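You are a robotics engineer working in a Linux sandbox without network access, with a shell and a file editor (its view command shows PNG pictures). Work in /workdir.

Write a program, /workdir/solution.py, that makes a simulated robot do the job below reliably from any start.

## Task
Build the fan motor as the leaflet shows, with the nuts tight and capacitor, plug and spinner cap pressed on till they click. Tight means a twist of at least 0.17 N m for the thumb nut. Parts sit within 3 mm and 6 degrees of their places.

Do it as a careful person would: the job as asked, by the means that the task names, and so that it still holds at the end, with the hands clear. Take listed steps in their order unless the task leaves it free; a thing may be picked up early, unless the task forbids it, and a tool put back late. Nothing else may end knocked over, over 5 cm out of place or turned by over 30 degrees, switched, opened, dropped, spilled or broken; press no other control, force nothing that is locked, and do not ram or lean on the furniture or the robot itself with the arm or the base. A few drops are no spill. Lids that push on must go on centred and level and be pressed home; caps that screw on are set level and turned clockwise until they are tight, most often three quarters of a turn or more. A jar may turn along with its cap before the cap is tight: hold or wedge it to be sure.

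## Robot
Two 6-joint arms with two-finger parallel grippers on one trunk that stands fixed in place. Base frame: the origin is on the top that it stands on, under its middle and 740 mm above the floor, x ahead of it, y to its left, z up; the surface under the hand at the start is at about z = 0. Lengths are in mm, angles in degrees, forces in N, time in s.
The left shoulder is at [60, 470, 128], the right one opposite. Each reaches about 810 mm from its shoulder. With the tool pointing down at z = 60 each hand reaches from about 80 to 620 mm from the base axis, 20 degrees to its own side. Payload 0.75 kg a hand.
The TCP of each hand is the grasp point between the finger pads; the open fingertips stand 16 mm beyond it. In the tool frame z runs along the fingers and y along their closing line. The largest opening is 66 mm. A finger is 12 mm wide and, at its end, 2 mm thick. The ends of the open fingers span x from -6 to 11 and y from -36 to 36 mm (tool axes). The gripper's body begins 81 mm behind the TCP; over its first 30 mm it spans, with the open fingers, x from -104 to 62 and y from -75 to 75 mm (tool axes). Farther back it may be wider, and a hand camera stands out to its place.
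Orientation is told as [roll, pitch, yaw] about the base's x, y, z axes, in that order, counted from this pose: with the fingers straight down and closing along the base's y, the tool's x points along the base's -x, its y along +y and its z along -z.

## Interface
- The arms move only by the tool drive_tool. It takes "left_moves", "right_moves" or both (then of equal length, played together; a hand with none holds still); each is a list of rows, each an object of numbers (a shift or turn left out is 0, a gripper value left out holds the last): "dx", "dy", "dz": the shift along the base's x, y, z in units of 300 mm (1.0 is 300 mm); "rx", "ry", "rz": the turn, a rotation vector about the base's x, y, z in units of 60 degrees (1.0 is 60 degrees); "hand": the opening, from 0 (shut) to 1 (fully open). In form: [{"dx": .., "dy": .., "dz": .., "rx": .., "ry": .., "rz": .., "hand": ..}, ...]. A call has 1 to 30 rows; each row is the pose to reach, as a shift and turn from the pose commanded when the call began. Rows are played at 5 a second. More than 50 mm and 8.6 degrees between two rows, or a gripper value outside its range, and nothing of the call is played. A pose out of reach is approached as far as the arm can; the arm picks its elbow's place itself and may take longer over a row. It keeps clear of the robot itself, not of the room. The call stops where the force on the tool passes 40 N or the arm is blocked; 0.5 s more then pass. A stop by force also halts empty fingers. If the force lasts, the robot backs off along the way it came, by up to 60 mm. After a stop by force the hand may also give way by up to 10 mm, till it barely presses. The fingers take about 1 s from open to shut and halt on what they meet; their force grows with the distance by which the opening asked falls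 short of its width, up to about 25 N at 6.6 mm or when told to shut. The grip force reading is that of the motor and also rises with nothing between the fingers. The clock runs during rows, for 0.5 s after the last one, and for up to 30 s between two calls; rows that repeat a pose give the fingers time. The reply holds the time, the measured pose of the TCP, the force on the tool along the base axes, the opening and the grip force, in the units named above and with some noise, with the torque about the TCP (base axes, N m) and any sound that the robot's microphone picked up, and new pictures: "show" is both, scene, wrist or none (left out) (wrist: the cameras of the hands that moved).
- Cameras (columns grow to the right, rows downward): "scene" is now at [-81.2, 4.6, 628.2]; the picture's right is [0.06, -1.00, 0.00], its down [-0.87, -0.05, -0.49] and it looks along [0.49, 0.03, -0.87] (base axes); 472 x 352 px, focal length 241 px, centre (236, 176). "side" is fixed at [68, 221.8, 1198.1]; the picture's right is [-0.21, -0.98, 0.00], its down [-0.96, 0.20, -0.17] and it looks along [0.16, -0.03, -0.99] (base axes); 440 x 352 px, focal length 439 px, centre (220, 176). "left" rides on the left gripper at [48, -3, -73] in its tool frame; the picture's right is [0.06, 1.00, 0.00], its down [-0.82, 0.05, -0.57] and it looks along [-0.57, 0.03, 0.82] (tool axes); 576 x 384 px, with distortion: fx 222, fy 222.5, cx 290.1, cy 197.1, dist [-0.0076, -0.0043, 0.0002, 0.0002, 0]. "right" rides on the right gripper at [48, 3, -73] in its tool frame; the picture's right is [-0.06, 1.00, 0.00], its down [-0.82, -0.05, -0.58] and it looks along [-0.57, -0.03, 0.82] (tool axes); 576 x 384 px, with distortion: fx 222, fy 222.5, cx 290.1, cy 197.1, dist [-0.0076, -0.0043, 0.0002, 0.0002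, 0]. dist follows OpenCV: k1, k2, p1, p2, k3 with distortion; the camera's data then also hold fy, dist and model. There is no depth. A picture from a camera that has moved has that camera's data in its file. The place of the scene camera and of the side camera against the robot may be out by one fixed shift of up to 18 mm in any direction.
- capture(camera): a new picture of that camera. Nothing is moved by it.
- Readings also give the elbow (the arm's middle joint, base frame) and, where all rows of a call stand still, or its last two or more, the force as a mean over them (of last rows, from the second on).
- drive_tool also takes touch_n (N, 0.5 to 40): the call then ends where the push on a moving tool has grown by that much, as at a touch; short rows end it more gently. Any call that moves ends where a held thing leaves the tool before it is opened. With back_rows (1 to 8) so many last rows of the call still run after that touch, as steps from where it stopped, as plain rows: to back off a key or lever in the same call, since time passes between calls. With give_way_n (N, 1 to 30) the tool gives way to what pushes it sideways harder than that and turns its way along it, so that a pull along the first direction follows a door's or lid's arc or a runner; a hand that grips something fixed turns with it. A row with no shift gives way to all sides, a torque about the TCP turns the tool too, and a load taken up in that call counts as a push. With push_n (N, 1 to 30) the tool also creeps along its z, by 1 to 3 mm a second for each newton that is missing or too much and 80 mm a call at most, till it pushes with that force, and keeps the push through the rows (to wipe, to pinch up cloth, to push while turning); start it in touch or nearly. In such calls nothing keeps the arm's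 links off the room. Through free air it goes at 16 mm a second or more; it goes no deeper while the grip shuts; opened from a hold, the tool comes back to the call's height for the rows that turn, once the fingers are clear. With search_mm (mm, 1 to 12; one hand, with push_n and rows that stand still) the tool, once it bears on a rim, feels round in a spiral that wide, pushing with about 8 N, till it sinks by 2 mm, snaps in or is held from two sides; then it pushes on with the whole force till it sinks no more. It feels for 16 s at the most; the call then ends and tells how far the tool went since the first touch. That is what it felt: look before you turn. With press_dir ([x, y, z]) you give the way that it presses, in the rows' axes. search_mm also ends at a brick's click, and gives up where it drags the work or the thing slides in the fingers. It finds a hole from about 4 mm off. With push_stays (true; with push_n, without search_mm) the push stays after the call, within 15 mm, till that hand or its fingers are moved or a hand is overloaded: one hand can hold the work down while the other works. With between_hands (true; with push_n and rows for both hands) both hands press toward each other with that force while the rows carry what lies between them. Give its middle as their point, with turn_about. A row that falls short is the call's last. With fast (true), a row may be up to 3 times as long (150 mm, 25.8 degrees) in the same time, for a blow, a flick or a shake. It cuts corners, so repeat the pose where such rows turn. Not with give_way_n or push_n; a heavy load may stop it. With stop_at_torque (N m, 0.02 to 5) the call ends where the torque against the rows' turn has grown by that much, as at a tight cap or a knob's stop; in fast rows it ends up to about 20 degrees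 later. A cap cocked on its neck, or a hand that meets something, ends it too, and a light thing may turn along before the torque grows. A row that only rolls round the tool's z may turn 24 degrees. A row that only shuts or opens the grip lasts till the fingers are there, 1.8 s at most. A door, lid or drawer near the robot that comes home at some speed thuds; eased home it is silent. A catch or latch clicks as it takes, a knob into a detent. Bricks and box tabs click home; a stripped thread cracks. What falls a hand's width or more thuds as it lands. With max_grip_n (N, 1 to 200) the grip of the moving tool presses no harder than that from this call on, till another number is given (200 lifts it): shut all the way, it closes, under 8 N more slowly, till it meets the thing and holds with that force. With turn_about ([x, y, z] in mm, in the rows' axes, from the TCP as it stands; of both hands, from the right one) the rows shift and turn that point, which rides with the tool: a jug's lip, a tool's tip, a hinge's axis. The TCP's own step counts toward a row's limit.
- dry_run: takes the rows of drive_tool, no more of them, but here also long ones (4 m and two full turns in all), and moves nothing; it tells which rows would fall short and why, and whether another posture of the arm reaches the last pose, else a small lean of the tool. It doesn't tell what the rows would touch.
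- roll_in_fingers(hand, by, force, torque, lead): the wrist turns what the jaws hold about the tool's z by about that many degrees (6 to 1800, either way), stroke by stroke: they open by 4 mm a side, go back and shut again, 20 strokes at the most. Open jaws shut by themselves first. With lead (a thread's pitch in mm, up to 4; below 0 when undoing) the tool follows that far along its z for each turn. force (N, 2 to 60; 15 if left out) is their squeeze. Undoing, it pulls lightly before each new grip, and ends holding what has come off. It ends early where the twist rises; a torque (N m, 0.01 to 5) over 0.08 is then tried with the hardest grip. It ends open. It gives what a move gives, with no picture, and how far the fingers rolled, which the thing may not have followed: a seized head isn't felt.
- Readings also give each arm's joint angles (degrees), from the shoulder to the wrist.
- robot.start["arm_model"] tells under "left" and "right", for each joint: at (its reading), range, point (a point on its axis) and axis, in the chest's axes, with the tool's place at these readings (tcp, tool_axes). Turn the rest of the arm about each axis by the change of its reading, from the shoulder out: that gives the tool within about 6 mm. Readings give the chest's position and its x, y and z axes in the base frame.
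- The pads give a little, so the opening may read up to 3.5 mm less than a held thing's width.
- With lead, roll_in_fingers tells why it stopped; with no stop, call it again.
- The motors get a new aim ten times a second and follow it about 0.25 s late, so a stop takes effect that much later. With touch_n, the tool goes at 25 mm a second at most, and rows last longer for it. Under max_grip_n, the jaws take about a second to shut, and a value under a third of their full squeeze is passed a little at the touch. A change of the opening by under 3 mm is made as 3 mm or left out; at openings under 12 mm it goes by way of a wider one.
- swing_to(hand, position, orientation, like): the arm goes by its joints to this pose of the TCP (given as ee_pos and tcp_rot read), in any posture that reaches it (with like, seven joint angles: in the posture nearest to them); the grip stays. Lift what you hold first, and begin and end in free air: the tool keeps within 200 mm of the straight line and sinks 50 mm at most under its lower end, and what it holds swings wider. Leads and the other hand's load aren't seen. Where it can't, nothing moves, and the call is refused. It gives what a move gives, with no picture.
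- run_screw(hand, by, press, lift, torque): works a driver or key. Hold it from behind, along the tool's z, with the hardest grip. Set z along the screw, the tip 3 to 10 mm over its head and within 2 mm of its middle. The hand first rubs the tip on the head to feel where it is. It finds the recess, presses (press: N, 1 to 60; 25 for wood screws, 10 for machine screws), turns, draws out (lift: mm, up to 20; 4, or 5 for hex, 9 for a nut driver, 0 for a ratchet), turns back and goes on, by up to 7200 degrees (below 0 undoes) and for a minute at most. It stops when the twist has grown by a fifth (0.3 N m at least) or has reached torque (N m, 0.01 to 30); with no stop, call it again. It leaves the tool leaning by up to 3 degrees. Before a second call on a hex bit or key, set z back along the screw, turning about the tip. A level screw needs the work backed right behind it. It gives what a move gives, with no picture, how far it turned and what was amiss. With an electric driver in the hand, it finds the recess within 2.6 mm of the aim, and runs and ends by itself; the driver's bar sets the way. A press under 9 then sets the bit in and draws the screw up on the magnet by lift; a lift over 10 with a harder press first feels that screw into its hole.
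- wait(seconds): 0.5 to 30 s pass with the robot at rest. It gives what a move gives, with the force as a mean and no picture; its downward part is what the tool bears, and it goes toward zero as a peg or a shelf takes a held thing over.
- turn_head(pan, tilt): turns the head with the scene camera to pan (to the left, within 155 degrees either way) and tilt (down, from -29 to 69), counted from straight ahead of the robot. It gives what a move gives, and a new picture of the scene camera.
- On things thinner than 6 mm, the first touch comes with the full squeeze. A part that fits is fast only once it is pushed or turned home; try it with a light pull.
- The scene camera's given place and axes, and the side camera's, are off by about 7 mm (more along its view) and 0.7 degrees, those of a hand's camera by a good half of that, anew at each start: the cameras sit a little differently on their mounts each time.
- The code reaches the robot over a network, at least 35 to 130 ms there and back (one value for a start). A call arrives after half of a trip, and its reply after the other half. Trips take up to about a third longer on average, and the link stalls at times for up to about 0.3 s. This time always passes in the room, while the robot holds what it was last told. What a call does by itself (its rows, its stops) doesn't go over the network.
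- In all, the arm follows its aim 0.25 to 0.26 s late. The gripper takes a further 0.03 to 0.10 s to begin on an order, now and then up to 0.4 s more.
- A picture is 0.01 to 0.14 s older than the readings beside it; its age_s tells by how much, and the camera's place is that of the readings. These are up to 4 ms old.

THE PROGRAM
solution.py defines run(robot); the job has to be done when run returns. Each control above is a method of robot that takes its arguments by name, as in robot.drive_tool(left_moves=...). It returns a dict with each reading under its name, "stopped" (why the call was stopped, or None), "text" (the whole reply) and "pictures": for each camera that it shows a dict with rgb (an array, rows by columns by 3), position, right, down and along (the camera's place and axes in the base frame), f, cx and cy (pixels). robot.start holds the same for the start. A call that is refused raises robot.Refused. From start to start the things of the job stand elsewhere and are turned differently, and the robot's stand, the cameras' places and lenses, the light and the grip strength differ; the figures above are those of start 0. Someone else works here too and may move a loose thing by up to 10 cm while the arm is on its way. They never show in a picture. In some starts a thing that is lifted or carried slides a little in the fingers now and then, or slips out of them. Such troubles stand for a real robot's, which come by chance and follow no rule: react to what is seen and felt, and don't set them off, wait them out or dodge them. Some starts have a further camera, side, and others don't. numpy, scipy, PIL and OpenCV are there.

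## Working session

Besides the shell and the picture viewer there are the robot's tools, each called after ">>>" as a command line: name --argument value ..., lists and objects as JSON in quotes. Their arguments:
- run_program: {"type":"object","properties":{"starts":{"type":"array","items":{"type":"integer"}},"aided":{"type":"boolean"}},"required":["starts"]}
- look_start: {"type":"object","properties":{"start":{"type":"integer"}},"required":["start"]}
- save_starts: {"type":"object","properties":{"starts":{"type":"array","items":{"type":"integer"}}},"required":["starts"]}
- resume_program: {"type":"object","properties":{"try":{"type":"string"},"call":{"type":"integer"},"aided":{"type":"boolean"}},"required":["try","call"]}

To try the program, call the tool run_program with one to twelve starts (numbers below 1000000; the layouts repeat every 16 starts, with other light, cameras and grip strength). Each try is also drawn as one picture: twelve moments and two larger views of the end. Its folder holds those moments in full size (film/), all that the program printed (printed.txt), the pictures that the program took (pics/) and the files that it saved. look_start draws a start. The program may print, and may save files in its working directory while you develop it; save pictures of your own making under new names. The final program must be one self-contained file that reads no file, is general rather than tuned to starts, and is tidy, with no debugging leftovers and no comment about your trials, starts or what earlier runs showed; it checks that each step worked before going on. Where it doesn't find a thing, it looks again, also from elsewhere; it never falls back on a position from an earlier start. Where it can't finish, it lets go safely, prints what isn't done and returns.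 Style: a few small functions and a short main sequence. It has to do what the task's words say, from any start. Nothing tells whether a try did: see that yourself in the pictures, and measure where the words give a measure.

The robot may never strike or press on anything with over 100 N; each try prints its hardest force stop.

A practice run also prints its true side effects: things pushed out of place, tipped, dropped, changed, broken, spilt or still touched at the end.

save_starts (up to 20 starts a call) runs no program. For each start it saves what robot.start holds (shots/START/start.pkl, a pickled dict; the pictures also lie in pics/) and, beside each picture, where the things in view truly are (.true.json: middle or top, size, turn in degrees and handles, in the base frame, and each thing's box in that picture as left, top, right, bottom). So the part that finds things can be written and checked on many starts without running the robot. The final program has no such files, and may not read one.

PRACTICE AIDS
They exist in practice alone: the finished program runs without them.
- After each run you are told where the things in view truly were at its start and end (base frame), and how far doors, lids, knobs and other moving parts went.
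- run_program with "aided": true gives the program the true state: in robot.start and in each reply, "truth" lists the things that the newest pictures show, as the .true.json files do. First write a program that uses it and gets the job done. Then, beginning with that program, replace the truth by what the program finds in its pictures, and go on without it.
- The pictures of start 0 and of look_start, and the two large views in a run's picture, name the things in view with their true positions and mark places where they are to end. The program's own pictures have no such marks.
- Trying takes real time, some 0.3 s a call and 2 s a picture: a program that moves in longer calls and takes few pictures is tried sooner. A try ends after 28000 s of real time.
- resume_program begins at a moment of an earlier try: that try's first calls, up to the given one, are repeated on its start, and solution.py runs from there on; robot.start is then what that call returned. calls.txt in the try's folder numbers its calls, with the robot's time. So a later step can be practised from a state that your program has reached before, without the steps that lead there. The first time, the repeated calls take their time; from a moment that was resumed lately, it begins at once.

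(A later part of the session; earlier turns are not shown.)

```bash
cd /workdir; cat src/a_geom.py src/b_solid.py src/c_models.py
```

```text
"""Builds the fan motor of the leaflet.

Parts are found by fitting solid models to the pictures of the hand cameras. The motor's base, which is
fixed, is the reference that corrects what the arms read. Poses are 4 x 4 matrices, lengths in mm.
"""
import collections
import itertools

import cv2
import numpy as np
from scipy.spatial import ConvexHull
from scipy.spatial.transform import Rotation

# ---------------------------------------------------------------- poses

X, Y, Z = np.eye(3)


def turn(axis, degrees):
    """The pose that turns about an axis through the origin."""
    return pose(cv2.Rodrigues(np.radians(degrees) * np.asarray(axis, float))[0])


def shift(x=0.0, y=0.0, z=0.0):
    return pose(position=(x, y, z))


def pose(rotation=np.eye(3), position=(0, 0, 0)):
    """One pose, or a stack of them."""
    result = np.zeros(np.broadcast_shapes(np.shape(rotation)[:-2], np.shape(position)[:-1]) + (4, 4))
    result[..., :3, :3], result[..., :3, 3], result[..., 3, 3] = rotation, position, 1
    return result


def inverse(p):
    return pose(p[:3, :3].T, -p[:3, :3].T @ p[:3, 3])


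def apply(p, points):
    """Points moved by a pose, or by each pose of a stack."""
    moved = np.asarray(points) @ np.swapaxes(p[..., :3, :3], -1, -2)
    return moved + (p[..., None, :3, 3] if moved.ndim == p.ndim > 2 else p[..., :3, 3])


def unit(v):
    return v / (np.linalg.norm(v, axis=-1, keepdims=True) + 1e-12)


def nudged(p, step):
    """The pose shifted by step[:3] and turned about its own origin by step[3:] (radians), in the outer axes."""
    return pose(cv2.Rodrigues(np.array(step[3:], float))[0] @ p[:3, :3], p[:3, 3] + step[:3])


def difference(a, b):
    """The step that nudges pose b to pose a."""
    return np.r_[a[:3, 3] - b[:3, 3], Rotation.from_matrix(a[:3, :3] @ b[:3, :3].T).as_rotvec()]


def angle_between(a, b):
    return np.degrees(np.arccos(np.clip(unit(a) @ unit(b), -1, 1)))


def stiffness(mm, degrees, axes=np.eye(4)):
    """The information matrix of a pose that is known to so many mm and degrees, along each of these axes or all."""
    both = np.kron(np.eye(2), axes[:3, :3])
    return both * np.r_[np.ones(3) * mm, np.radians(np.ones(3) * degrees)] ** -2.0 @ both.T


def aimed(eye, target):
    """A pose at the eye with its z toward the target."""
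    along = unit(target - eye)
    right = unit(np.cross(along, np.eye(3)[np.abs(along).argmin()]))
    return pose(np.c_[right, np.cross(along, right), along], eye)


def spread_directions(count):
    z = (np.arange(count) + 0.5) * 2 / count - 1
    angle = np.arange(count) * np.pi * (3 - np.sqrt(5))
    return np.c_[np.c_[np.cos(angle), np.sin(angle)] * np.sqrt(1 - z * z)[:, None], z]


def onto(a, b):
    """The shortest turn that brings one direction onto another."""
    axis = np.cross(a, b)
    return turn(unit(axis) if np.linalg.norm(axis) > 1e-6 else aimed(0 * a, a)[:3, 0], angle_between(a, b))

# ---------------------------------------------------------------- solid models

# Lightness, blueness and purpleness against the table's colour (see View.colours), then how widely each varies.
COLOURS = {
    'table': (-0.05, -0.01, 0.0, 0.35, 0.045, 0.022),
    'wood': (0.16, 0.03, 0.01, 0.25, 0.04, 0.022),
    'grey': (0.18, 0.24, 0.0, 0.33, 0.05, 0.022),
    'steel': (-0.06, 0.2, 0.01, 0.4, 0.1, 0.022),
    'plate': (-0.27, 0.4, 0.0, 0.33, 0.06, 0.025),
    'white': (0.43, 0.22, 0.0, 0.29, 0.07, 0.022),
    'black': (-0.7, 0.22, 0.02, 0.46, 0.08, 0.027),
    'iron': (-0.55, 0.1, 0.02, 0.4, 0.1, 0.027),
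    'brass': (-0.3, -0.49, -0.2, 0.55, 0.23, 0.08),
    'yellow': (-0.05, -0.56, -0.33, 0.45, 0.19, 0.1),
    'red': (-0.25, -0.27, 0.59, 0.46, 0.12, 0.14),
    'copper': (-0.6, -0.69, 0.32, 0.4, 0.21, 0.12),
    'blue': (-0.1, 0.77, -0.2, 0.3, 0.1, 0.12),
}
PAINT = {name: number for number, name in enumerate(COLOURS)}
DIRECTIONS = spread_directions(140)
SKETCH = 64
RANDOM = np.random.default_rng(0)


def loft(loops, paint):
    """A skin over closed loops of equal length (anticlockwise, from below outward and up), with a paint per band."""
    loops = np.array(loops, float)
    return [(loops, [paint] * (len(loops) - 1) if isinstance(paint, str) else paint)]


def ring(radius, z, n=24):
    a = 2 * np.pi * (np.arange(n) + 0.5) / n
    return np.c_[np.c_[np.cos(a), np.sin(a)] * radius / np.cos(np.pi / n), np.full(n, z)]


def lathe(profile, paint, n=24):
    return loft([ring(r, z, n) for r, z in profile], paint)


def tube(inner, outer, z0, z1, paint, n=24):
    return lathe([(inner, z0), (outer, z0), (outer, z1), (inner, z1)] + ([(inner, z0)] if inner else []), paint, n)


def wall(inner, outer, z0, z1, paint):
    """An upright wall between two outlines."""
    return loft([np.c_[o, np.full(len(o), z)] for o, z in
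                 ((inner, z0), (outer, z0), (outer, z1), (inner, z1), (inner, z0))], paint)


def prism(outline, z0, z1, paint):
    middle = np.tile(np.mean(outline, axis=0), (len(outline), 1))
    return wall(middle, outline, z0, z1, paint)


def strip(outer, inner, z0, z1, paint):
    """An upright wall between two open lines that run anticlockwise."""
    loops = np.array([((*i, z0), (*i, z1), (*o, z1), (*o, z0)) for o, i in zip(outer, inner)], float)
    return loft([0 * loops[0] + loops[0].mean(axis=0), *loops, 0 * loops[-1] + loops[-1].mean(axis=0)], paint)


def rectangle(x0, x1, y0, y1):
    return np.array([(x0, y0), (x1, y0), (x1, y1), (x0, y1)], float)


def box(x0, x1, y0, y1, z0, z1, paint):
    return prism(rectangle(x0, x1, y0, y1), z0, z1, paint)


def placed(skins, *poses):
    return [(apply(p, loops), paints) for p in poses for loops, paints in skins]


def cast(points, triangles, camera):
    """For the ray from a camera to each point: the point's distance over that of the first triangle met (0 if
    there is none), and which triangle that is."""
    ratio, which = np.zeros(len(points)), np.zeros(len(points), int)
    rays, corners = apply(inverse(camera), points), apply(inverse(camera), triangles)
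    if not len(corners) or not len(points):
        return ratio, which
    spots, flat = rays[:, :2] / rays[:, 2:].clip(1), corners[..., :2] / corners[..., 2:].clip(1)
    low, high = flat.min(axis=1), flat.max(axis=1)
    a, b, c = corners.transpose(1, 0, 2)
    weights = np.stack([np.cross(b, c), np.cross(c, a), np.cross(a, b)])
    weights /= np.sum(weights[0] * a, axis=1)[:, None]
    count = int(np.sqrt(len(points) / 70)) + 1
    for column in np.array_split(np.argsort(spots[:, 0]), count):
        for tile in np.array_split(column[np.argsort(spots[column, 1])], count):
            near = np.flatnonzero(np.all((high >= spots[tile].min(axis=0)) & (low <= spots[tile].max(axis=0)), axis=1))
            if len(near):
                share = weights[:, near] @ rays[tile].T
                met = share.sum(axis=0) * (share.min(axis=0) > -1e-6)
                ratio[tile], which[tile] = met.max(axis=0), near[met.argmax(axis=0)]
    return ratio, which


def hidden(points, triangles, camera):
    return (cast(points, triangles, camera)[0] - 1) * np.linalg.norm(points - camera[:3, 3], axis=1) > 0.6


class Solid:
    """The painted triangles of a thing, and points along its edges, about so many mm apart."""

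    def __init__(self, skins, spacing=1.5):
        triangles, edges, paints = [], [], []
        for loops, names in skins:
            a, d = loops[:-1], loops[1:]
            b, c = np.roll(a, -1, axis=1), np.roll(d, -1, axis=1)
            paint = np.repeat([[PAINT[name]] for name in names], loops.shape[1], axis=1)
            triangles += [np.stack(t, axis=2).reshape(-1, 3, 3) for t in ((a, b, c), (a, c, d))]
            paints += [paint.ravel()] * 2
            face = np.dstack([unit(np.cross(c - a, d - b)), paint])
            edges.append(np.dstack([d, a, face, np.roll(face, 1, axis=1)]).reshape(-1, 14))
            first = 0 if np.allclose(loops[0], loops[-1]) else 1
            edges.append(np.dstack([a, b, face, np.roll(face, 1, axis=0)])[first:].reshape(-1, 14))
        triangles = np.concatenate(triangles)
        areas = np.cross(triangles[:, 1] - triangles[:, 0], triangles[:, 2] - triangles[:, 0]) / 2
        real = np.linalg.norm(areas, axis=1) > 1e-3
        self.triangles, self.areas, self.paints = triangles[real], areas[real], np.concatenate(paints)[real]
        self.corners = np.unique(self.triangles.reshape(-1, 3).round(3), axis=0)
        self.middle = (self.corners.min(axis=0) + self.corners.max(axis=0)) / 2
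        self.radius = np.linalg.norm(self.corners - self.middle, axis=1).max()
        self.sample_edges(np.concatenate(edges), spacing)
        self.sketches = {}

    def sample_edges(self, edges, spacing):
        """Each edge is given as its two ends, then the normal and paint of the face to its left and to its right."""
        length = np.linalg.norm(edges[:, 3:6] - edges[:, :3], axis=1)
        bend = np.sum(edges[:, 6:9] * edges[:, 10:13], axis=1)
        repainted = edges[:, 9] != edges[:, 13]
        faced = np.minimum(np.abs(edges[:, 6:9]).sum(1), np.abs(edges[:, 10:13]).sum(1)) > 0.5
        counts = np.rint(length / spacing).clip(1).astype(int) * ((length > 0.2) & faced & ((bend < 0.9995) | repainted))
        which = np.repeat(np.arange(len(edges)), counts)
        along = np.concatenate([(np.arange(n) + 0.5) / n for n in counts if n])[:, None]
        edges = edges[which]
        self.points = edges[:, :3] * (1 - along) + edges[:, 3:6] * along
        self.tangents = (edges[:, 3:6] - edges[:, :3]) / counts[which, None]
        self.sides = np.stack([edges[:, 6:9], edges[:, 10:13]], axis=1)
        self.side_paints = edges[:, [9, 13]].astype(int)
        self.sharp = ((bend < 0.8) | repainted)[which]

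    def front(self, at, eye):
        """Which triangles face the eye when the solid lies at this pose."""
        return np.sum(self.areas * (apply(inverse(at), eye) - self.triangles[:, 0]), axis=1) > 1e-3

    def facing(self, at, eye):
        return apply(at, self.triangles[self.front(at, eye)])

    def outline(self, at, camera, others=()):
        """The edge points that make lines in a camera's picture, and the paints to their left and right (-1 for
        whatever lies behind). Others are pairs of solid and pose that may hide it."""
        eye = camera[:3, 3]
        front = np.einsum('nij,nj->ni', self.sides, apply(inverse(at), eye) - self.points) > 0
        index = np.flatnonzero((front[:, 0] != front[:, 1]) | (self.sharp & front[:, 0]))
        cover = np.concatenate([solid.facing(where, eye) for solid, where in [(self, at), *others]])
        index = index[~hidden(apply(at, self.points[index]), cover, camera)]
        return index, np.where(front, self.side_paints, -1)[index]

    def scatter(self, weights, count):
        """Points on the triangles, as many on each as its weight asks, and the triangle of each."""
        which = evenly(weights, count)
        return np.einsum('ni,nij->nj', RANDOM.dirichlet([1, 1, 1], count), self.triangles[which]), which

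    def sketch(self, direction):
        """What shows from one of the DIRECTIONS: points on edges, their tangents, points on faces, the paints of
        these, then the length of the edges and the area of the faces."""
        if direction not in self.sketches:
            toward = DIRECTIONS[direction]
            camera = aimed(self.middle + toward * (150 + self.radius), self.middle)
            index, paints = self.outline(np.eye(4), camera)
            lengths = np.linalg.norm(np.cross(self.tangents[index], toward), axis=1)
            lengths *= np.where(paints[:, 0] == paints[:, 1], 0.5, 1)
            index = index[evenly(lengths, SKETCH)]
            areas = (self.areas @ toward).clip(0)
            spots, which = self.scatter(areas, 3 * SKETCH)
            seen = ~hidden(spots, self.facing(np.eye(4), camera[:3, 3]), camera)
            kept = evenly(seen, SKETCH)
            self.sketches[direction] = (np.float32([self.points[index], self.tangents[index], spots[kept]]),
                                        self.paints[which[kept]], (lengths.sum(), areas.sum() * seen.mean()))
        return self.sketches[direction]


def evenly(weights, count):
    """So many indices, each about as often as its weight asks."""
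    total = np.cumsum(weights)
    return np.searchsorted(total, (np.arange(count) + 0.5) / count * total[-1])


# ---------------------------------------------------------------- the things, upright and with their foot at the origin

QUARTERS = [turn(Z, angle) for angle in (0, 90, 180, 270)]
STUD = 41.72


def polygon(apothem, sides, count, phase=0.0):
    """A regular polygon as so many points, evenly spread in angle."""
    a = 2 * np.pi * np.arange(count) / count
    off_middle = (a - np.radians(phase) + np.pi / sides) % (2 * np.pi / sides) - np.pi / sides
    return np.c_[np.cos(a), np.sin(a)] * (apothem / np.cos(off_middle))[:, None]


def frame(x, y, rim, z0, z1, paint):
    """A rectangular wall around a hollow of these half widths."""
    return wall(rectangle(-x, x, -y, y), rectangle(-x - rim, x + rim, -y - rim, y + rim), z0, z1, paint)


def base_model():
    outer, inner = polygon(50.9, 12, 48, 15), polygon(39.9, 8, 48)
    loops = ((0 * outer, 17.6), (outer, 17.6), (outer, 40.1), (inner, 40.1), (inner, 24.1), (0 * inner, 24.1))
    stud = tube(0, 8.5, 10, 40.3, 'grey', 16) + tube(0, 2.9, 40.3, 108, 'steel', 12)
    bolt = prism(polygon(4.2, 6, 6, 30), 10, 13, 'steel')
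    return (box(-75, 75, -80, 80, 0, 10, 'plate') + loft([np.c_[o, np.full(48, z)] for o, z in loops], 'grey')
            + tube(16, 18, 24.1, 26.1, 'grey') + placed(placed(stud, shift(STUD, STUD)), *QUARTERS)
            + placed(frame(12.3, 6.3, 2.8, 24.1, 33.1, 'white'), shift(y=85)) + box(-18, 18, 50, 98, 19, 24.1, 'grey')
            + placed(frame(19.5, 8.6, 2.1, 24.1, 32.6, 'black'), shift(y=-85)) + box(-21.8, 21.8, -98, -50, 19, 24.1, 'grey')
            + placed(bolt, *[shift(x, y) for x in (-66.2, 66.2) for y in (-71.1, 71.1)]))


def board_model():
    pockets = placed(frame(15, 7.5, 3.7, 12, 19.6, 'wood'), *[shift(91, 106.3 - 55.5 * n) for n in range(4)])
    return (box(-117, 117, -135.2, 135.2, 0, 12, 'wood') + placed(tube(5.6, 15.8, 12, 21.5, 'wood'), shift(21.3, -105.6))
            + pockets + placed(frame(20, 8.7, 3.7, 12, 19.6, 'wood'), shift(90, -112.8)))


def yoke_model():
    eighth = [(47, 0), (47, 7.4), (40, 4.4), (40, 10.5), (40, 16.57), (36.1, 20.47), (32.19, 24.38)]
    quarter = np.array(eighth + [(28.28, 28.28)] + [(y, x) for x, y in eighth[:0:-1]])
    inner = np.concatenate([quarter @ q[:2, :2].T for q in QUARTERS])
    lug = placed(tube(3.35, 8.2, 0, 26, 'iron', 20), shift(STUD, STUD))
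    return wall(inner, polygon(52, 1000, len(inner)), 0, 26, 'iron') + placed(lug, *QUARTERS)


def pole_model(paint):
    """The dovetail points along x."""
    a = np.radians(np.linspace(-33.2, 33.2, 7))
    back, face = (np.c_[np.cos(a) * r - 32.6, np.sin(a) * r] for r in (25.9, 22.5))
    outer, inner = ([(x, 0), (x, top), (-x, top), (-x, 0)] for x, top in ((6.6, 51), (5.4, 49.8)))
    return (placed(strip(outer, inner, -13.8, 13.8, paint), turn(X, 90)) + box(-5.4, 5.4, -12, 12, 2.2, 47.8, 'copper')
            + prism(np.array([(6.6, -4.1), (13.9, -6.7), (13.9, 6.7), (6.6, 4.1)]), 11.4, 37.5, 'iron')
            + strip(back, face, 11.4, 37.5, 'iron'))


def rotor_model():
    profile = [(0, 0), (4.9, 0), (4.9, 13.7), (21, 13.7), (21, 16), (21, 42.5), (21, 45.3), (4.9, 45.3), (4.9, 92.6),
               (4, 92.6), (4, 142), (0, 142)]
    return lathe(profile, ['steel'] * 4 + ['iron'] + ['steel'] * 6)


def bearing_model():
    profile = [(5.1, 0), (8.1, 0), (12.55, 0), (15, 0), (15, 9), (12.55, 9), (8.1, 9), (5.5, 9), (5.1, 0)]
    return lathe(profile, ['steel', 'black', 'steel', 'steel'] * 2, 32)


def shield_model():
    hub = lathe([(7.8, 30.9), (15.4, 30.9), (15.4, 22.3), (19.9, 22.3), (19.9, 39), (7.8, 39), (7.8, 30.9)], 'grey', 32)
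    arm = box(19.4, 51.7, -4.7, 4.7, 25.6, 30.7, 'grey') + placed(tube(3.35, 7.8, 0, 31.1, 'grey', 20), shift(59))
    return hub + tube(47.9, 52.2, 25.3, 30.6, 'grey', 48) + placed(placed(arm, turn(Z, 45)), *QUARTERS)


def nut_model():
    return lathe([(3.2, 0), (6, 0), (6, 4.5), (11.5, 4.5), (11.5, 14.6), (3.2, 14.6), (3.2, 0)], 'brass')


def plug_model():
    wire = [apply(shift(7.4 * np.cos(a), 0, 28 + 6.9 * np.sin(a)) @ turn(Y, -np.degrees(a)) @ turn(X, 90), ring(1, 0, 8))
            for a in np.linspace(0, np.pi, 7)]
    return box(-12, 12, -5.8, 5.8, 0, 28, 'white') + loft(wire, 'blue')


def capacitor_model():
    label = box(-15.5, 15.5, 7.8, 7.9, 20.5, 26.5, 'steel')
    return box(-19, 19, -7.8, 7.8, 0, 30, 'black') + placed(label, QUARTERS[0], QUARTERS[2])


def impeller_model():
    half = np.array([(18.7, 10.4, 8), (41.3, 30, 9), (65.5, 43, 9), (79.7, 39, 6.5), (97.3, 15.3, 2.3)])
    edge = np.r_[half * [1, -1, -1], half[::-1]] + 13 * Z
    spine = edge * [0.99, 0, 0] + 13 * Z
    blade = loft([spine - Z, edge - Z, edge + Z, spine + Z], 'blue')
    return tube(4.1, 20.3, 0, 25.5, 'blue', 32) + placed(blade, *[turn(Z, a) for a in (0, 120, 240)])


def cap_model():
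    return lathe([(0, 12), (4, 12), (4, 0), (13, 0), (13, 12), (11.7, 18), (6.2, 23), (0, 23)], 'white')


def finger_corners(gap):
    """The corners of the convex pieces that make up both fingers, in the tool's axes."""
    sections = ((16, -1.6, 8.1, 0, 1.8), (-30, -18.2, 21, 4.6, 18.4), (-55, -27, 28, 7, 27),
                (-48, -20, 24, 6, 42), (-70, -28, 31, 7, 42))
    loops = [np.c_[rectangle(*section[1:]) + (0, gap / 2), np.full(4, section[0])] for section in sections]
    return [np.concatenate(piece) * [1, side, 1] for piece in (loops[:3], loops[3:]) for side in (1, -1)]


class Kind(Solid):
    """A kind of thing. It looks the same after so many turns about its axis, and some kinds upside down as well.
    It can rest with each of the given directions pointing down."""

    def __init__(self, name, skins, turns=1, flips=False, rests=(-Z,), spacing=1.5):
        super().__init__(skins, spacing)
        self.name, self.round = name, turns == ROUND
        over = shift(*self.middle * Z) @ turn(X, 180) @ shift(*-self.middle * Z)
        self.alike = np.array([turn(Z, 360 * n / turns) @ p for p in (np.eye(4), over)[:1 + flips] for n in range(turns)])
        self.rests = [onto(np.asarray(down), -Z) for down in rests]
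        self.hull = np.r_[self.corners[ConvexHull(self.corners).vertices], self.points[evenly(np.ones(len(self.points)), 40)]]


ROUND = 24
BASE = Kind('base', base_model(), spacing=3)
BOARD = Kind('board', board_model(), spacing=3)
BEARING = Kind('bearing', bearing_model(), ROUND, True, (-Z, X))
YOKE = Kind('stator yoke', yoke_model(), 4, True, spacing=2)
RED_POLE = Kind('red pole', pole_model('red'), rests=(-Z, Z, X, -X, Y, -Y))
YELLOW_POLE = Kind('yellow pole', pole_model('yellow'), rests=(-Z, Z, X, -X, Y, -Y))
ROTOR = Kind('rotor', rotor_model(), ROUND, rests=(-Z, X), spacing=2)
SPACER = Kind('spacer', tube(5.2, 9, 0, 14, 'brass'), ROUND, True, (-Z, X))
SHIELD = Kind('end shield', shield_model(), 4, rests=(-Z, Z), spacing=2)
NUT = Kind('thumb nut', nut_model(), ROUND, rests=(-Z, Z, X))
PLUG = Kind('plug', plug_model(), 2, rests=(-Z, X, Y))
CAPACITOR = Kind('capacitor', capacitor_model(), 2, rests=(-Z, Z, X, Y))
COLLAR = Kind('drive collar', tube(4.3, 11, 0, 10, 'black'), ROUND, True, (-Z, X))
IMPELLER = Kind('impeller', impeller_model(), 3, True, spacing=3)
CAP = Kind('spinner cap', cap_model(), ROUND, rests=(-Z, Z, X))
```

```bash
cd /workdir; cat src/d_arm.py src/e_view.py
```

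```text
# ---------------------------------------------------------------- arms

UPPER_ARM, FOREARM, WRIST_TO_TCP = np.array([59.55, 0, 300]), 300.0, 199.7
JOINT_RANGES = np.array([(-170, 170), (-100, 67), (16, 174), (-150, 150), (10, 123), (-172, 172)])
PLAY = np.array([0.25, 0.95, 0.45, 0.25, 0.27, 0.25])
FINGERS_DOWN = pose(np.diag([-1.0, 1, -1]))


def read_pose(reply, side):
    angles = Rotation.from_euler('xyz', reply[side + '_tcp_rot'], degrees=True)
    return pose(angles.as_matrix(), reply[side + '_ee_pos']) @ FINGERS_DOWN


def camera_pose(picture):
    u, _, v = np.linalg.svd(np.transpose([picture['right'], picture['down'], picture['along']]))
    return pose(u @ v, picture['position'])


class Arm:
    """One arm. Friction lets each joint trail its command by up to PLAY degrees, so the commands lead by as much."""

    def __init__(self, robot, side):
        self.robot, self.side, self.sign = robot, side, 1 if side == 'left' else -1
        self.shoulder = np.add(robot.start['arm_model'][side]['point'][1], robot.start['chest position']).round()
        self.offsets, self.slack, self.white = np.zeros(6), np.zeros(6), None
        self.note(robot.start)
        self.mount = inverse(self.tool) @ camera_pose(robot.start['pictures'][side])

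    def note(self, reply):
        self.reply = reply
        self.joints = self.solve(read_pose(reply, self.side))[0] + self.offsets
        self.gap = reply[self.side + '_finger_gap']
        self.force = np.array(reply.get(self.side + '_mean force', reply[self.side + '_ft_force']))

    @property
    def tool(self):
        return self.chain(self.joints)[0]

    def chain(self, joints):
        """The tool's pose at these joint angles, and a point and a direction of each joint's axis."""
        axes = (-self.sign * Z, Y, Y, -self.sign * X, Y, -self.sign * X)
        links = (0 * X, UPPER_ARM, FOREARM * X, 0 * X, 0 * X, WRIST_TO_TCP * X)
        frame, points, directions = shift(*self.shoulder), [], []
        for angle, axis, link in zip(joints - np.array([0, 0, 90, 0, 0, 0]), axes, links):
            points.append(frame[:3, 3])
            directions.append(frame[:3, :3] @ axis)
            frame = frame @ turn(axis, angle) @ shift(*link)
        return frame @ turn(Y, 90), np.array(points), np.array(directions)

    def solve(self, tools):
        """The joint angles for one tool pose or a stack of them, and how many degrees of range each has to spare."""
        x, y, z = np.moveaxis(tools[..., :3, 3] - WRIST_TO_TCP * tools[..., :3, 2] - self.shoulder, -1, 0)
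        upper, kink = np.linalg.norm(UPPER_ARM), np.arctan2(UPPER_ARM[0], UPPER_ARM[2])
        bend = np.arccos(np.clip((x * x + y * y + z * z - upper ** 2 - FOREARM ** 2) / (2 * upper * FOREARM), -1, 1))
        lean = np.arctan2(np.hypot(x, y), z) - np.arctan2(FOREARM * np.sin(bend), upper + FOREARM * np.cos(bend))
        heading = np.arctan2(y, x)
        forearm = Rotation.from_euler('yz', np.stack([lean + bend - np.pi / 2, heading], -1).reshape(-1, 2))
        m = np.swapaxes(forearm.as_matrix(), 1, 2).reshape(tools[..., :3, :3].shape) @ tools[..., :3, :3]
        joints = np.degrees(np.stack([
            -self.sign * heading, lean - kink, bend + kink, -self.sign * np.arctan2(m[..., 1, 2], -m[..., 2, 2]),
            np.arccos(m[..., 0, 2].clip(-1, 1)), -self.sign * np.arctan2(m[..., 0, 1], -m[..., 0, 0])], -1))
        return joints, np.minimum(joints - JOINT_RANGES[:, 0], JOINT_RANGES[:, 1] - joints).min(axis=-1)

    def line(self, goal, joints):
        """Joint angles along the straight line to a tool pose, from where these joint angles put the tool."""
        start = self.chain(joints)[0]
        step = difference(goal, start)
        count = int(max(np.linalg.norm(step[:3]) / 20, np.degrees(np.linalg.norm(step[3:])) / 8)) + 1
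        path = self.solve(np.array([nudged(start, step * n / count) for n in range(1, count + 1)]))[0]
        return list(np.unwrap(np.r_[[joints], path], period=360, axis=0)[1:])

    def commands(self, path):
        """The joint commands that take the joints along a path."""
        result, last, lead = [self.joints + self.slack], self.joints, np.zeros(6)
        for joints in path:
            moving = np.abs(joints - last) > 0.04
            turned = np.where(moving, np.sign(joints - last) * PLAY, lead)
            if np.any(np.abs(turned - lead) > PLAY / 2) and np.abs(joints - last).max() > 1:
                result.append(last + turned)
            last, lead = np.where(moving, joints, last), turned
            result.append(joints + lead)
        return result

    def drive(self, path, speed=230, hold=0, opening=None, pressing=False, **options):
        """Takes the joints along a path at so many mm a second; returns the reply of the last call."""
        commands = self.commands(path)
        steps = [commands[0]]
        for a, b in zip(commands, commands[1:]):
            gone = difference(self.chain(a)[0], self.chain(b)[0])
            count = int(max(np.linalg.norm(gone[:3]) / (speed / 5), np.degrees(np.linalg.norm(gone[3:])) / 8.3)) + 1
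            steps += [a + (b - a) * k / count for k in range(1, count + 1)]
        steps += steps[-1:] * hold
        show = options.pop('show', 'none')
        for first in range(0, len(steps) - 1, 20):
            poses = [self.chain(q - self.offsets)[0] for q in steps[first:first + 21]]
            rows = [dict(zip(('dx', 'dy', 'dz', 'rx', 'ry', 'rz'),
                             (difference(p, poses[0]) / np.repeat([300, np.pi / 3], 3)).tolist())) for p in poses[1:]]
            if opening is not None:
                rows = [dict(row, hand=min(opening / 66, 1)) for row in rows]
            reply = self.robot.drive_tool(**{self.side + '_moves': rows}, **options,
                                          show=show if first + 21 >= len(steps) else 'none')
            self.note(reply)
            if reply['stopped']:
                break
        self.slack = steps[-1] - self.joints
        if reply['stopped'] or not pressing:
            self.slack = self.slack.clip(-PLAY, PLAY)
        return reply

    def move(self, *goals, **options):
        """Straight lines through these tool poses."""
        path = []
        for goal in goals:
            path += self.line(goal, path[-1] if path else self.joints)
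        return self.drive(path, **options)


# ---------------------------------------------------------------- pictures

PAINT_MEANS, PAINT_SPREADS = np.split(np.array(list(COLOURS.values()), np.float32), 2, axis=1)
TO_COLOUR = np.array([[1 / 3, -0.56, 0.83], [1 / 3, -0.27, -1.39], [1 / 3, 0.83, 0.56]], np.float32)


def likeness(colours, paints):
    """From 0 to 1, how well colours agree with paints."""
    off = (colours - PAINT_MEANS[paints]) / PAINT_SPREADS[paints]
    return (1 + np.einsum('...i,...i', off, off) / 9) ** -4


def paint_density(colours):
    """How likely each paint is to show these colours, with the paints along the first axis."""
    paints = np.arange(len(PAINT)).reshape((-1,) + (1,) * (colours.ndim - 1))
    return likeness(colours, paints) / PAINT_SPREADS.prod(axis=1)[paints]


def lens(focal, x, y, fy=None):
    return np.array([(focal, 0, x), (0, fy or focal, y), (0, 0, 1.0)])


class View:
    """A hand camera's picture, with the camera's pose and the part of the picture that the hand leaves free."""

    def __init__(self, arm, picture):
        self.arm, self.read, self.gap = arm, arm.joints - arm.offsets, arm.gap
        self.lens = lens(picture['f'], picture['cx'], picture['cy'], picture.get('fy'))
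        rgb = np.ascontiguousarray(picture['rgb'])
        self.image = cv2.GaussianBlur(cv2.undistort(rgb, self.lens, np.float64(picture.get('dist', [0] * 5))), (0, 0), 0.5)
        self.place()
        self.table = self.table_colour(arm.white)

    def place(self):
        self.tool = self.arm.chain(self.read + self.arm.offsets)[0]
        self.at = self.tool @ self.arm.mount
        self.free = np.ones(self.image.shape[:2], np.uint8)
        for finger in finger_corners(self.gap):
            pixels = np.rint(self.project(apply(self.tool, finger))).astype(np.int32)
            cv2.fillConvexPoly(self.free, cv2.convexHull(pixels), 0)
        self.free = cv2.erode(self.free, np.ones((7, 7), np.uint8), borderValue=0)

    def without(self, things):
        """The free part of the picture, less what shows things higher than the board."""
        mask = self.free.copy()
        for solid, at in things:
            triangles = solid.facing(at, self.at[:3, 3])
            triangles = triangles[(triangles[..., 2].max(axis=1) > 12.5) | (solid not in (BASE, BOARD))]
            for corners in np.rint(self.project(triangles).clip(-3000, 3000)).astype(np.int32):
                cv2.fillConvexPoly(mask, corners, 0)
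        return cv2.erode(mask, None)

    def table_colour(self, white):
        """The commonest colour at the table's level is the table's; a hue known before narrows the choice."""
        below = self.at[:3, 3] * [1, 1, 0] + np.mgrid[-200:200:5, -200:200:5, :1].reshape(3, -1).T
        below = below[self.shows(below) & (below[:, 0] > 50) & (below[:, 0] < 500)]
        colours = np.log(self.sample(self.project(np.r_[below, [self.at[:3, 3]]])[None])[0] + np.float32(10)) @ TO_COLOUR
        warm = (colours[:, 1] < -0.1) & (colours[:, 1] > -0.65)
        near = warm if white is None else np.linalg.norm(colours[:, 1:] - white[1:], axis=1) < 0.08
        return np.median(colours[near], axis=0).astype(np.float32) if near.sum() > 50 or white is None else white

    def colours(self, rgb):
        return np.log(rgb + np.float32(10)) @ TO_COLOUR - self.table

    def project(self, points):
        pixels = apply(inverse(self.at), points) @ self.lens.T
        return pixels[..., :2] / np.maximum(pixels[..., 2:], 1e-3)

    def sample(self, pixels, image=None):
        """The picture, or a map of the same size, at pixels given as rows by columns by 2."""
        pixels = pixels.clip(-9, 9999).astype(np.float32)
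        return cv2.remap(self.image if image is None else image, pixels, None, cv2.INTER_LINEAR)

    def shows(self, points):
        return self.sample(self.project(points)[None], self.free)[0] > 0 if len(points) else np.zeros(0, bool)

    def outline(self, solid, at, others=(), masked=True):
        index, paints = solid.outline(at, self.at, others)
        points = apply(at, solid.points[index])
        seen = self.shows(points) if masked else np.all(np.abs(self.project(points) / self.lens[:2, 2] - 1) < 0.93, axis=1)
        return index[seen], paints[seen]

    def contrast(self, solid, at):
        """Above 0 where the picture is lighter at a solid's light paints than at its dark ones."""
        eye = self.at[:3, 3]
        areas = np.sum(solid.areas * unit(apply(inverse(at), eye) - solid.triangles[:, 0]), axis=1).clip(0)
        points, which = solid.scatter(areas / (np.bincount(solid.paints, areas)[solid.paints] + 20), 400)
        points = apply(at, points)
        seen = self.shows(points) & ~hidden(points, solid.facing(at, eye), self.at)
        expected = PAINT_MEANS[solid.paints[which], 0]
        lightness = self.colours(self.sample(self.project(points)[None])[0])[:, 0]
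        return np.sum((expected - np.sum(expected * seen) / max(seen.sum(), 1)) * lightness * seen) / (seen.sum() + 3)

    def lines(self, points, tangents):
        """Where pieces of edge lie in the picture, the direction to their left, and their length."""
        pixels = self.project(points)
        along = self.project(points + tangents) - pixels
        return pixels, unit(along)[:, ::-1] * [1, -1], np.linalg.norm(along, axis=1)

    def match(self, pixels, normals, paints, spread):
        """How far to its left each piece of edge is found in the picture, and from 0 to 1 how surely."""
        taps = np.arange(-np.ceil(2.5 * spread) - 2, np.ceil(2.5 * spread) + 2.1, 0.5, dtype=np.float32)
        across = pixels[:, None] + taps[:, None] * normals[:, None]
        beside = 0.8 * normals[:, None, ::-1] * [1, -1]
        profile = (self.sample(across + beside).astype(np.float32) + self.sample(across - beside)) / 2
        slope = profile[:, 5:-1] - profile[:, 1:-5]
        slope = np.sqrt(np.einsum('...i,...i', slope, slope) / 12)
        before, here, after = slope[:, :-2], slope[:, 1:-1], slope[:, 2:]
        row, tap = np.nonzero((here > before) & (here >= after))
        before, here, after = before[row, tap], here[row, tap], after[row, tap]
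        offset = taps[tap + 4] + 0.25 * (before - after) / (before - 2 * here + after)
        weight = here ** 2 / (here ** 2 + 16) * np.exp(-0.5 * (offset / spread) ** 2)
        for paint, side in ((paints[row, 0], tap + 7), (paints[row, 1], tap + 1)):
            weight *= np.where(paint < 0, 1, 0.4 + 0.6 * np.sqrt(likeness(self.colours(profile[row, side]), paint)))
        best, order = np.zeros((2, len(pixels))), weight.argsort()
        best[:, row[order]] = offset[order], weight[order]
        return best

    def equations(self, solid, at, outline, spread):
        """The normal equations for the step that nudges a solid onto its edges, and the length of edge that was
        found and that was sought."""
        index, paints = outline
        if not len(index):
            return np.zeros((6, 6)), np.zeros(6), np.zeros(2)
        points = apply(at, solid.points[index])
        pixels, normals, length = self.lines(points, solid.tangents[index] @ at[:3, :3].T)
        offset, weight = self.match(pixels, normals, paints, spread)
        local = apply(inverse(self.at), points)
        pull = normals * self.lens[0, 0] / local[:, 2:]
        pull = np.c_[pull, -np.sum(pull * local[:, :2], axis=1) / local[:, 2]] @ self.at[:3, :3].T
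        slopes = np.c_[pull, np.cross(points - at[:3, 3], pull)]
        weighted = slopes.T * weight * length.clip(0, 3) / (3 * spread ** 2)
        return weighted @ slopes, weighted @ offset, np.array([weight @ length, length.sum()])


Fit = collections.namedtuple('Fit', 'at information share length')


def fit(solid, views, expected, prior, others=(), spreads=(2.5, 2, 1.5, 1.2, 1, 0.8, 0.8), start=None, masked=True):
    """Fits a solid to its edges. Gives its pose as the last view has it (the views' places disagree a little),
    what the pictures tell of that, the share of its edges that was found, and their length in pixels."""
    spring = stiffness(0.8, 0.3) * (1 if len(views) > 1 else 1e6)
    at = expected if start is None else start
    own = [at] * len(views)
    for number, spread in enumerate(spreads):
        if number % 4 == 0:
            outlines = [view.outline(solid, place, others, masked) for view, place in zip(views, own)]
        terms = [view.equations(solid, place, outline, spread) for view, place, outline in zip(views, own, outlines)]
        gives = [np.linalg.inv(matrix + spring) for matrix, _, _ in terms]
        pulls = [vector + matrix @ difference(place, at) for (matrix, vector, _), place in zip(terms, own)]
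        information = sum(spring @ give @ matrix for give, (matrix, _, _) in zip(gives, terms))
        pull = sum(spring @ give @ pull for give, pull in zip(gives, pulls)) + prior @ difference(expected, at)
        step = np.linalg.solve(information + prior, pull)
        own = [nudged(at, give @ (pull + spring @ step)) for give, pull in zip(gives, pulls)]
        at = nudged(at, step)
    found, sought = sum(lengths for _, _, lengths in terms)
    return Fit(own[-1], information, found / (sought + 1e-9), sought)


class Patch:
    """A view turned toward a spot and scaled to a thing's radius, as maps of how much each pixel speaks for an edge
    in each of 8 directions and for each paint. Known things in front of the spot leave it blank."""
    SIZE = 100

    def __init__(self, view, spot, radius, known=()):
        camera, size = aimed(view.at[:3, 3], spot), self.SIZE
        distance = np.linalg.norm(spot - camera[:3, 3])
        self.pixel = (radius + 5) / 34
        own = lens(distance / self.pixel, size / 2 - 0.5, size / 2 - 0.5)
        self.eye, self.projection = camera[:3, 3], own @ inverse(camera)[:3]
        warp = own @ camera[:3, :3].T @ view.at[:3, :3] @ np.linalg.inv(view.lens)
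        rgb = cv2.warpPerspective(view.image, lens(2, 0.5, 0.5) @ warp, (2 * size, 2 * size))
        rgb = cv2.resize(np.float32(rgb), (size, size), interpolation=cv2.INTER_AREA)
        behind, covered = self.scenery(camera, own, distance, radius, known)
        self.free = cv2.erode(cv2.warpPerspective(view.free, warp, (size, size)) * ~covered, None, borderValue=0)
        density = paint_density(view.colours(rgb))
        expected = np.take_along_axis(density, behind[None], 0)[0] + 0.15 * density[:2].sum(0) + 0.1 * density.mean(0)
        paints = np.log((density + 2) / (expected + 2)).clip(-2, 2) / 2
        self.maps = np.float32(np.r_[self.edges(rgb, distance / view.lens[0, 0]), paints] * self.free).ravel()

    def scenery(self, camera, own, distance, radius, known):
        """The paint that known things show at each pixel, and where they stand in front of the spot."""
        grid = np.stack([*np.mgrid[0.5:self.SIZE:2, 0.5:self.SIZE:2][::-1], np.ones((self.SIZE // 2,) * 2)], -1)
        points = apply(camera, grid.reshape(-1, 3) @ np.linalg.inv(own).T * distance)
        fronts = [solid.front(at, self.eye) for solid, at in known]
        triangles = [apply(at, solid.triangles[front]) for (solid, at), front in zip(known, fronts)]
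        paints = np.concatenate([solid.paints[front] for (solid, _), front in zip(known, fronts)] + [[0]])
        ratio, which = cast(points, np.concatenate(triangles + [np.zeros((0, 3, 3))]), camera)
        maps = np.where(ratio > 0, paints[which], 0), ratio > distance / (distance - radius)
        return [m.reshape(grid.shape[:2]).repeat(2, 0).repeat(2, 1) for m in maps]

    def edges(self, rgb, source_pixel):
        gx, gy = (cv2.Sobel(rgb, -1, dx, 1 - dx) * max(source_pixel / self.pixel, 1) / 8 for dx in (1, 0))
        xx, xy, yy = (np.einsum('ijk,ijk->ij', a, b) / 3 for a, b in ((gx, gx), (gx, gy), (gy, gy)))
        maps = []
        for angle in np.arange(8) * np.pi / 8:
            c, s = np.float32([np.cos(angle), np.sin(angle)])
            across = (xx * s * s - 2 * xy * c * s + yy * c * c) / (xx + yy + 1e-3)
            maps.append(cv2.GaussianBlur(cv2.dilate(across ** 4 * (xx + yy) / (xx + yy + 30), None), (0, 0), 1) - 0.45)
        return maps

    def score(self, solid, poses):
        """How much speaks for a solid at each of a stack of poses: by its edges, by its paints; and how much might."""
        toward = np.einsum('nij,ni->nj', poses[:, :3, :3], self.eye - apply(poses, solid.middle))
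        directions, which = np.unique((toward @ DIRECTIONS.T).argmax(axis=1), return_inverse=True)
        points, paints, sizes = (np.array(column)[which] for column in zip(*map(solid.sketch, directions)))
        projection = np.float32(self.projection @ poses)
        local = projection[:, None, :, :3] @ np.swapaxes(points, 2, 3)
        spots = local[:, ::2] + projection[:, None, :, 3:]
        spots = spots[:, :, :2] / spots[:, :, 2:]
        along = local[:, 1, :2] - spots[:, 0] * local[:, 1, 2:]
        bins = np.rint(np.arctan2(along[:, 1], along[:, 0]) * (8 / np.pi)).astype(np.int32) % 8
        spots = (spots + 0.5).clip(0, self.SIZE - 1).astype(np.int32)
        cells = spots[:, :, 1] * self.SIZE + spots[:, :, 0]
        sizes = sizes / [self.pixel, 8 * self.pixel ** 2]
        found = self.maps[np.stack([bins, 8 + paints], axis=1) * self.SIZE ** 2 + cells].mean(axis=2) * sizes
        return np.c_[found, np.sum(self.free.ravel()[cells].mean(axis=2) * sizes, axis=1)]


def climb(solid, patches, poses, rounds, settle=lambda tried: tried):
    """Random search from a stack of poses. Each round keeps so many, tries so many shaken copies of each, and
    shakes by so many mm and degrees. Gives the poses that are left, the best first."""
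    def rate(poses):
        return sum(patch.score(solid, poses)[:, :2].sum(axis=1) for patch in patches)
    scores = rate(poses)
    for keep, copies, mm, degrees in rounds:
        kept = poses[np.argsort(-scores)[:keep]]
        steps = RANDOM.normal(size=(len(kept), copies, 6)) * np.r_[np.ones(3) * mm, np.radians(np.ones(3) * degrees)]
        steps[:, 0] = 0
        steps, parents = steps.reshape(-1, 6), kept.repeat(copies, axis=0)
        rotations = Rotation.from_rotvec(steps[:, 3:]).as_matrix() @ parents[:, :3, :3]
        tried = settle(pose(rotations, apply(parents, solid.middle) + steps[:, :3] - rotations @ solid.middle))
        scores = rate(tried).reshape(len(kept), copies)
        poses, scores = tried[np.arange(len(kept)) * copies + scores.argmax(axis=1)], scores.max(axis=1)
    return poses[np.argsort(-scores)]
```

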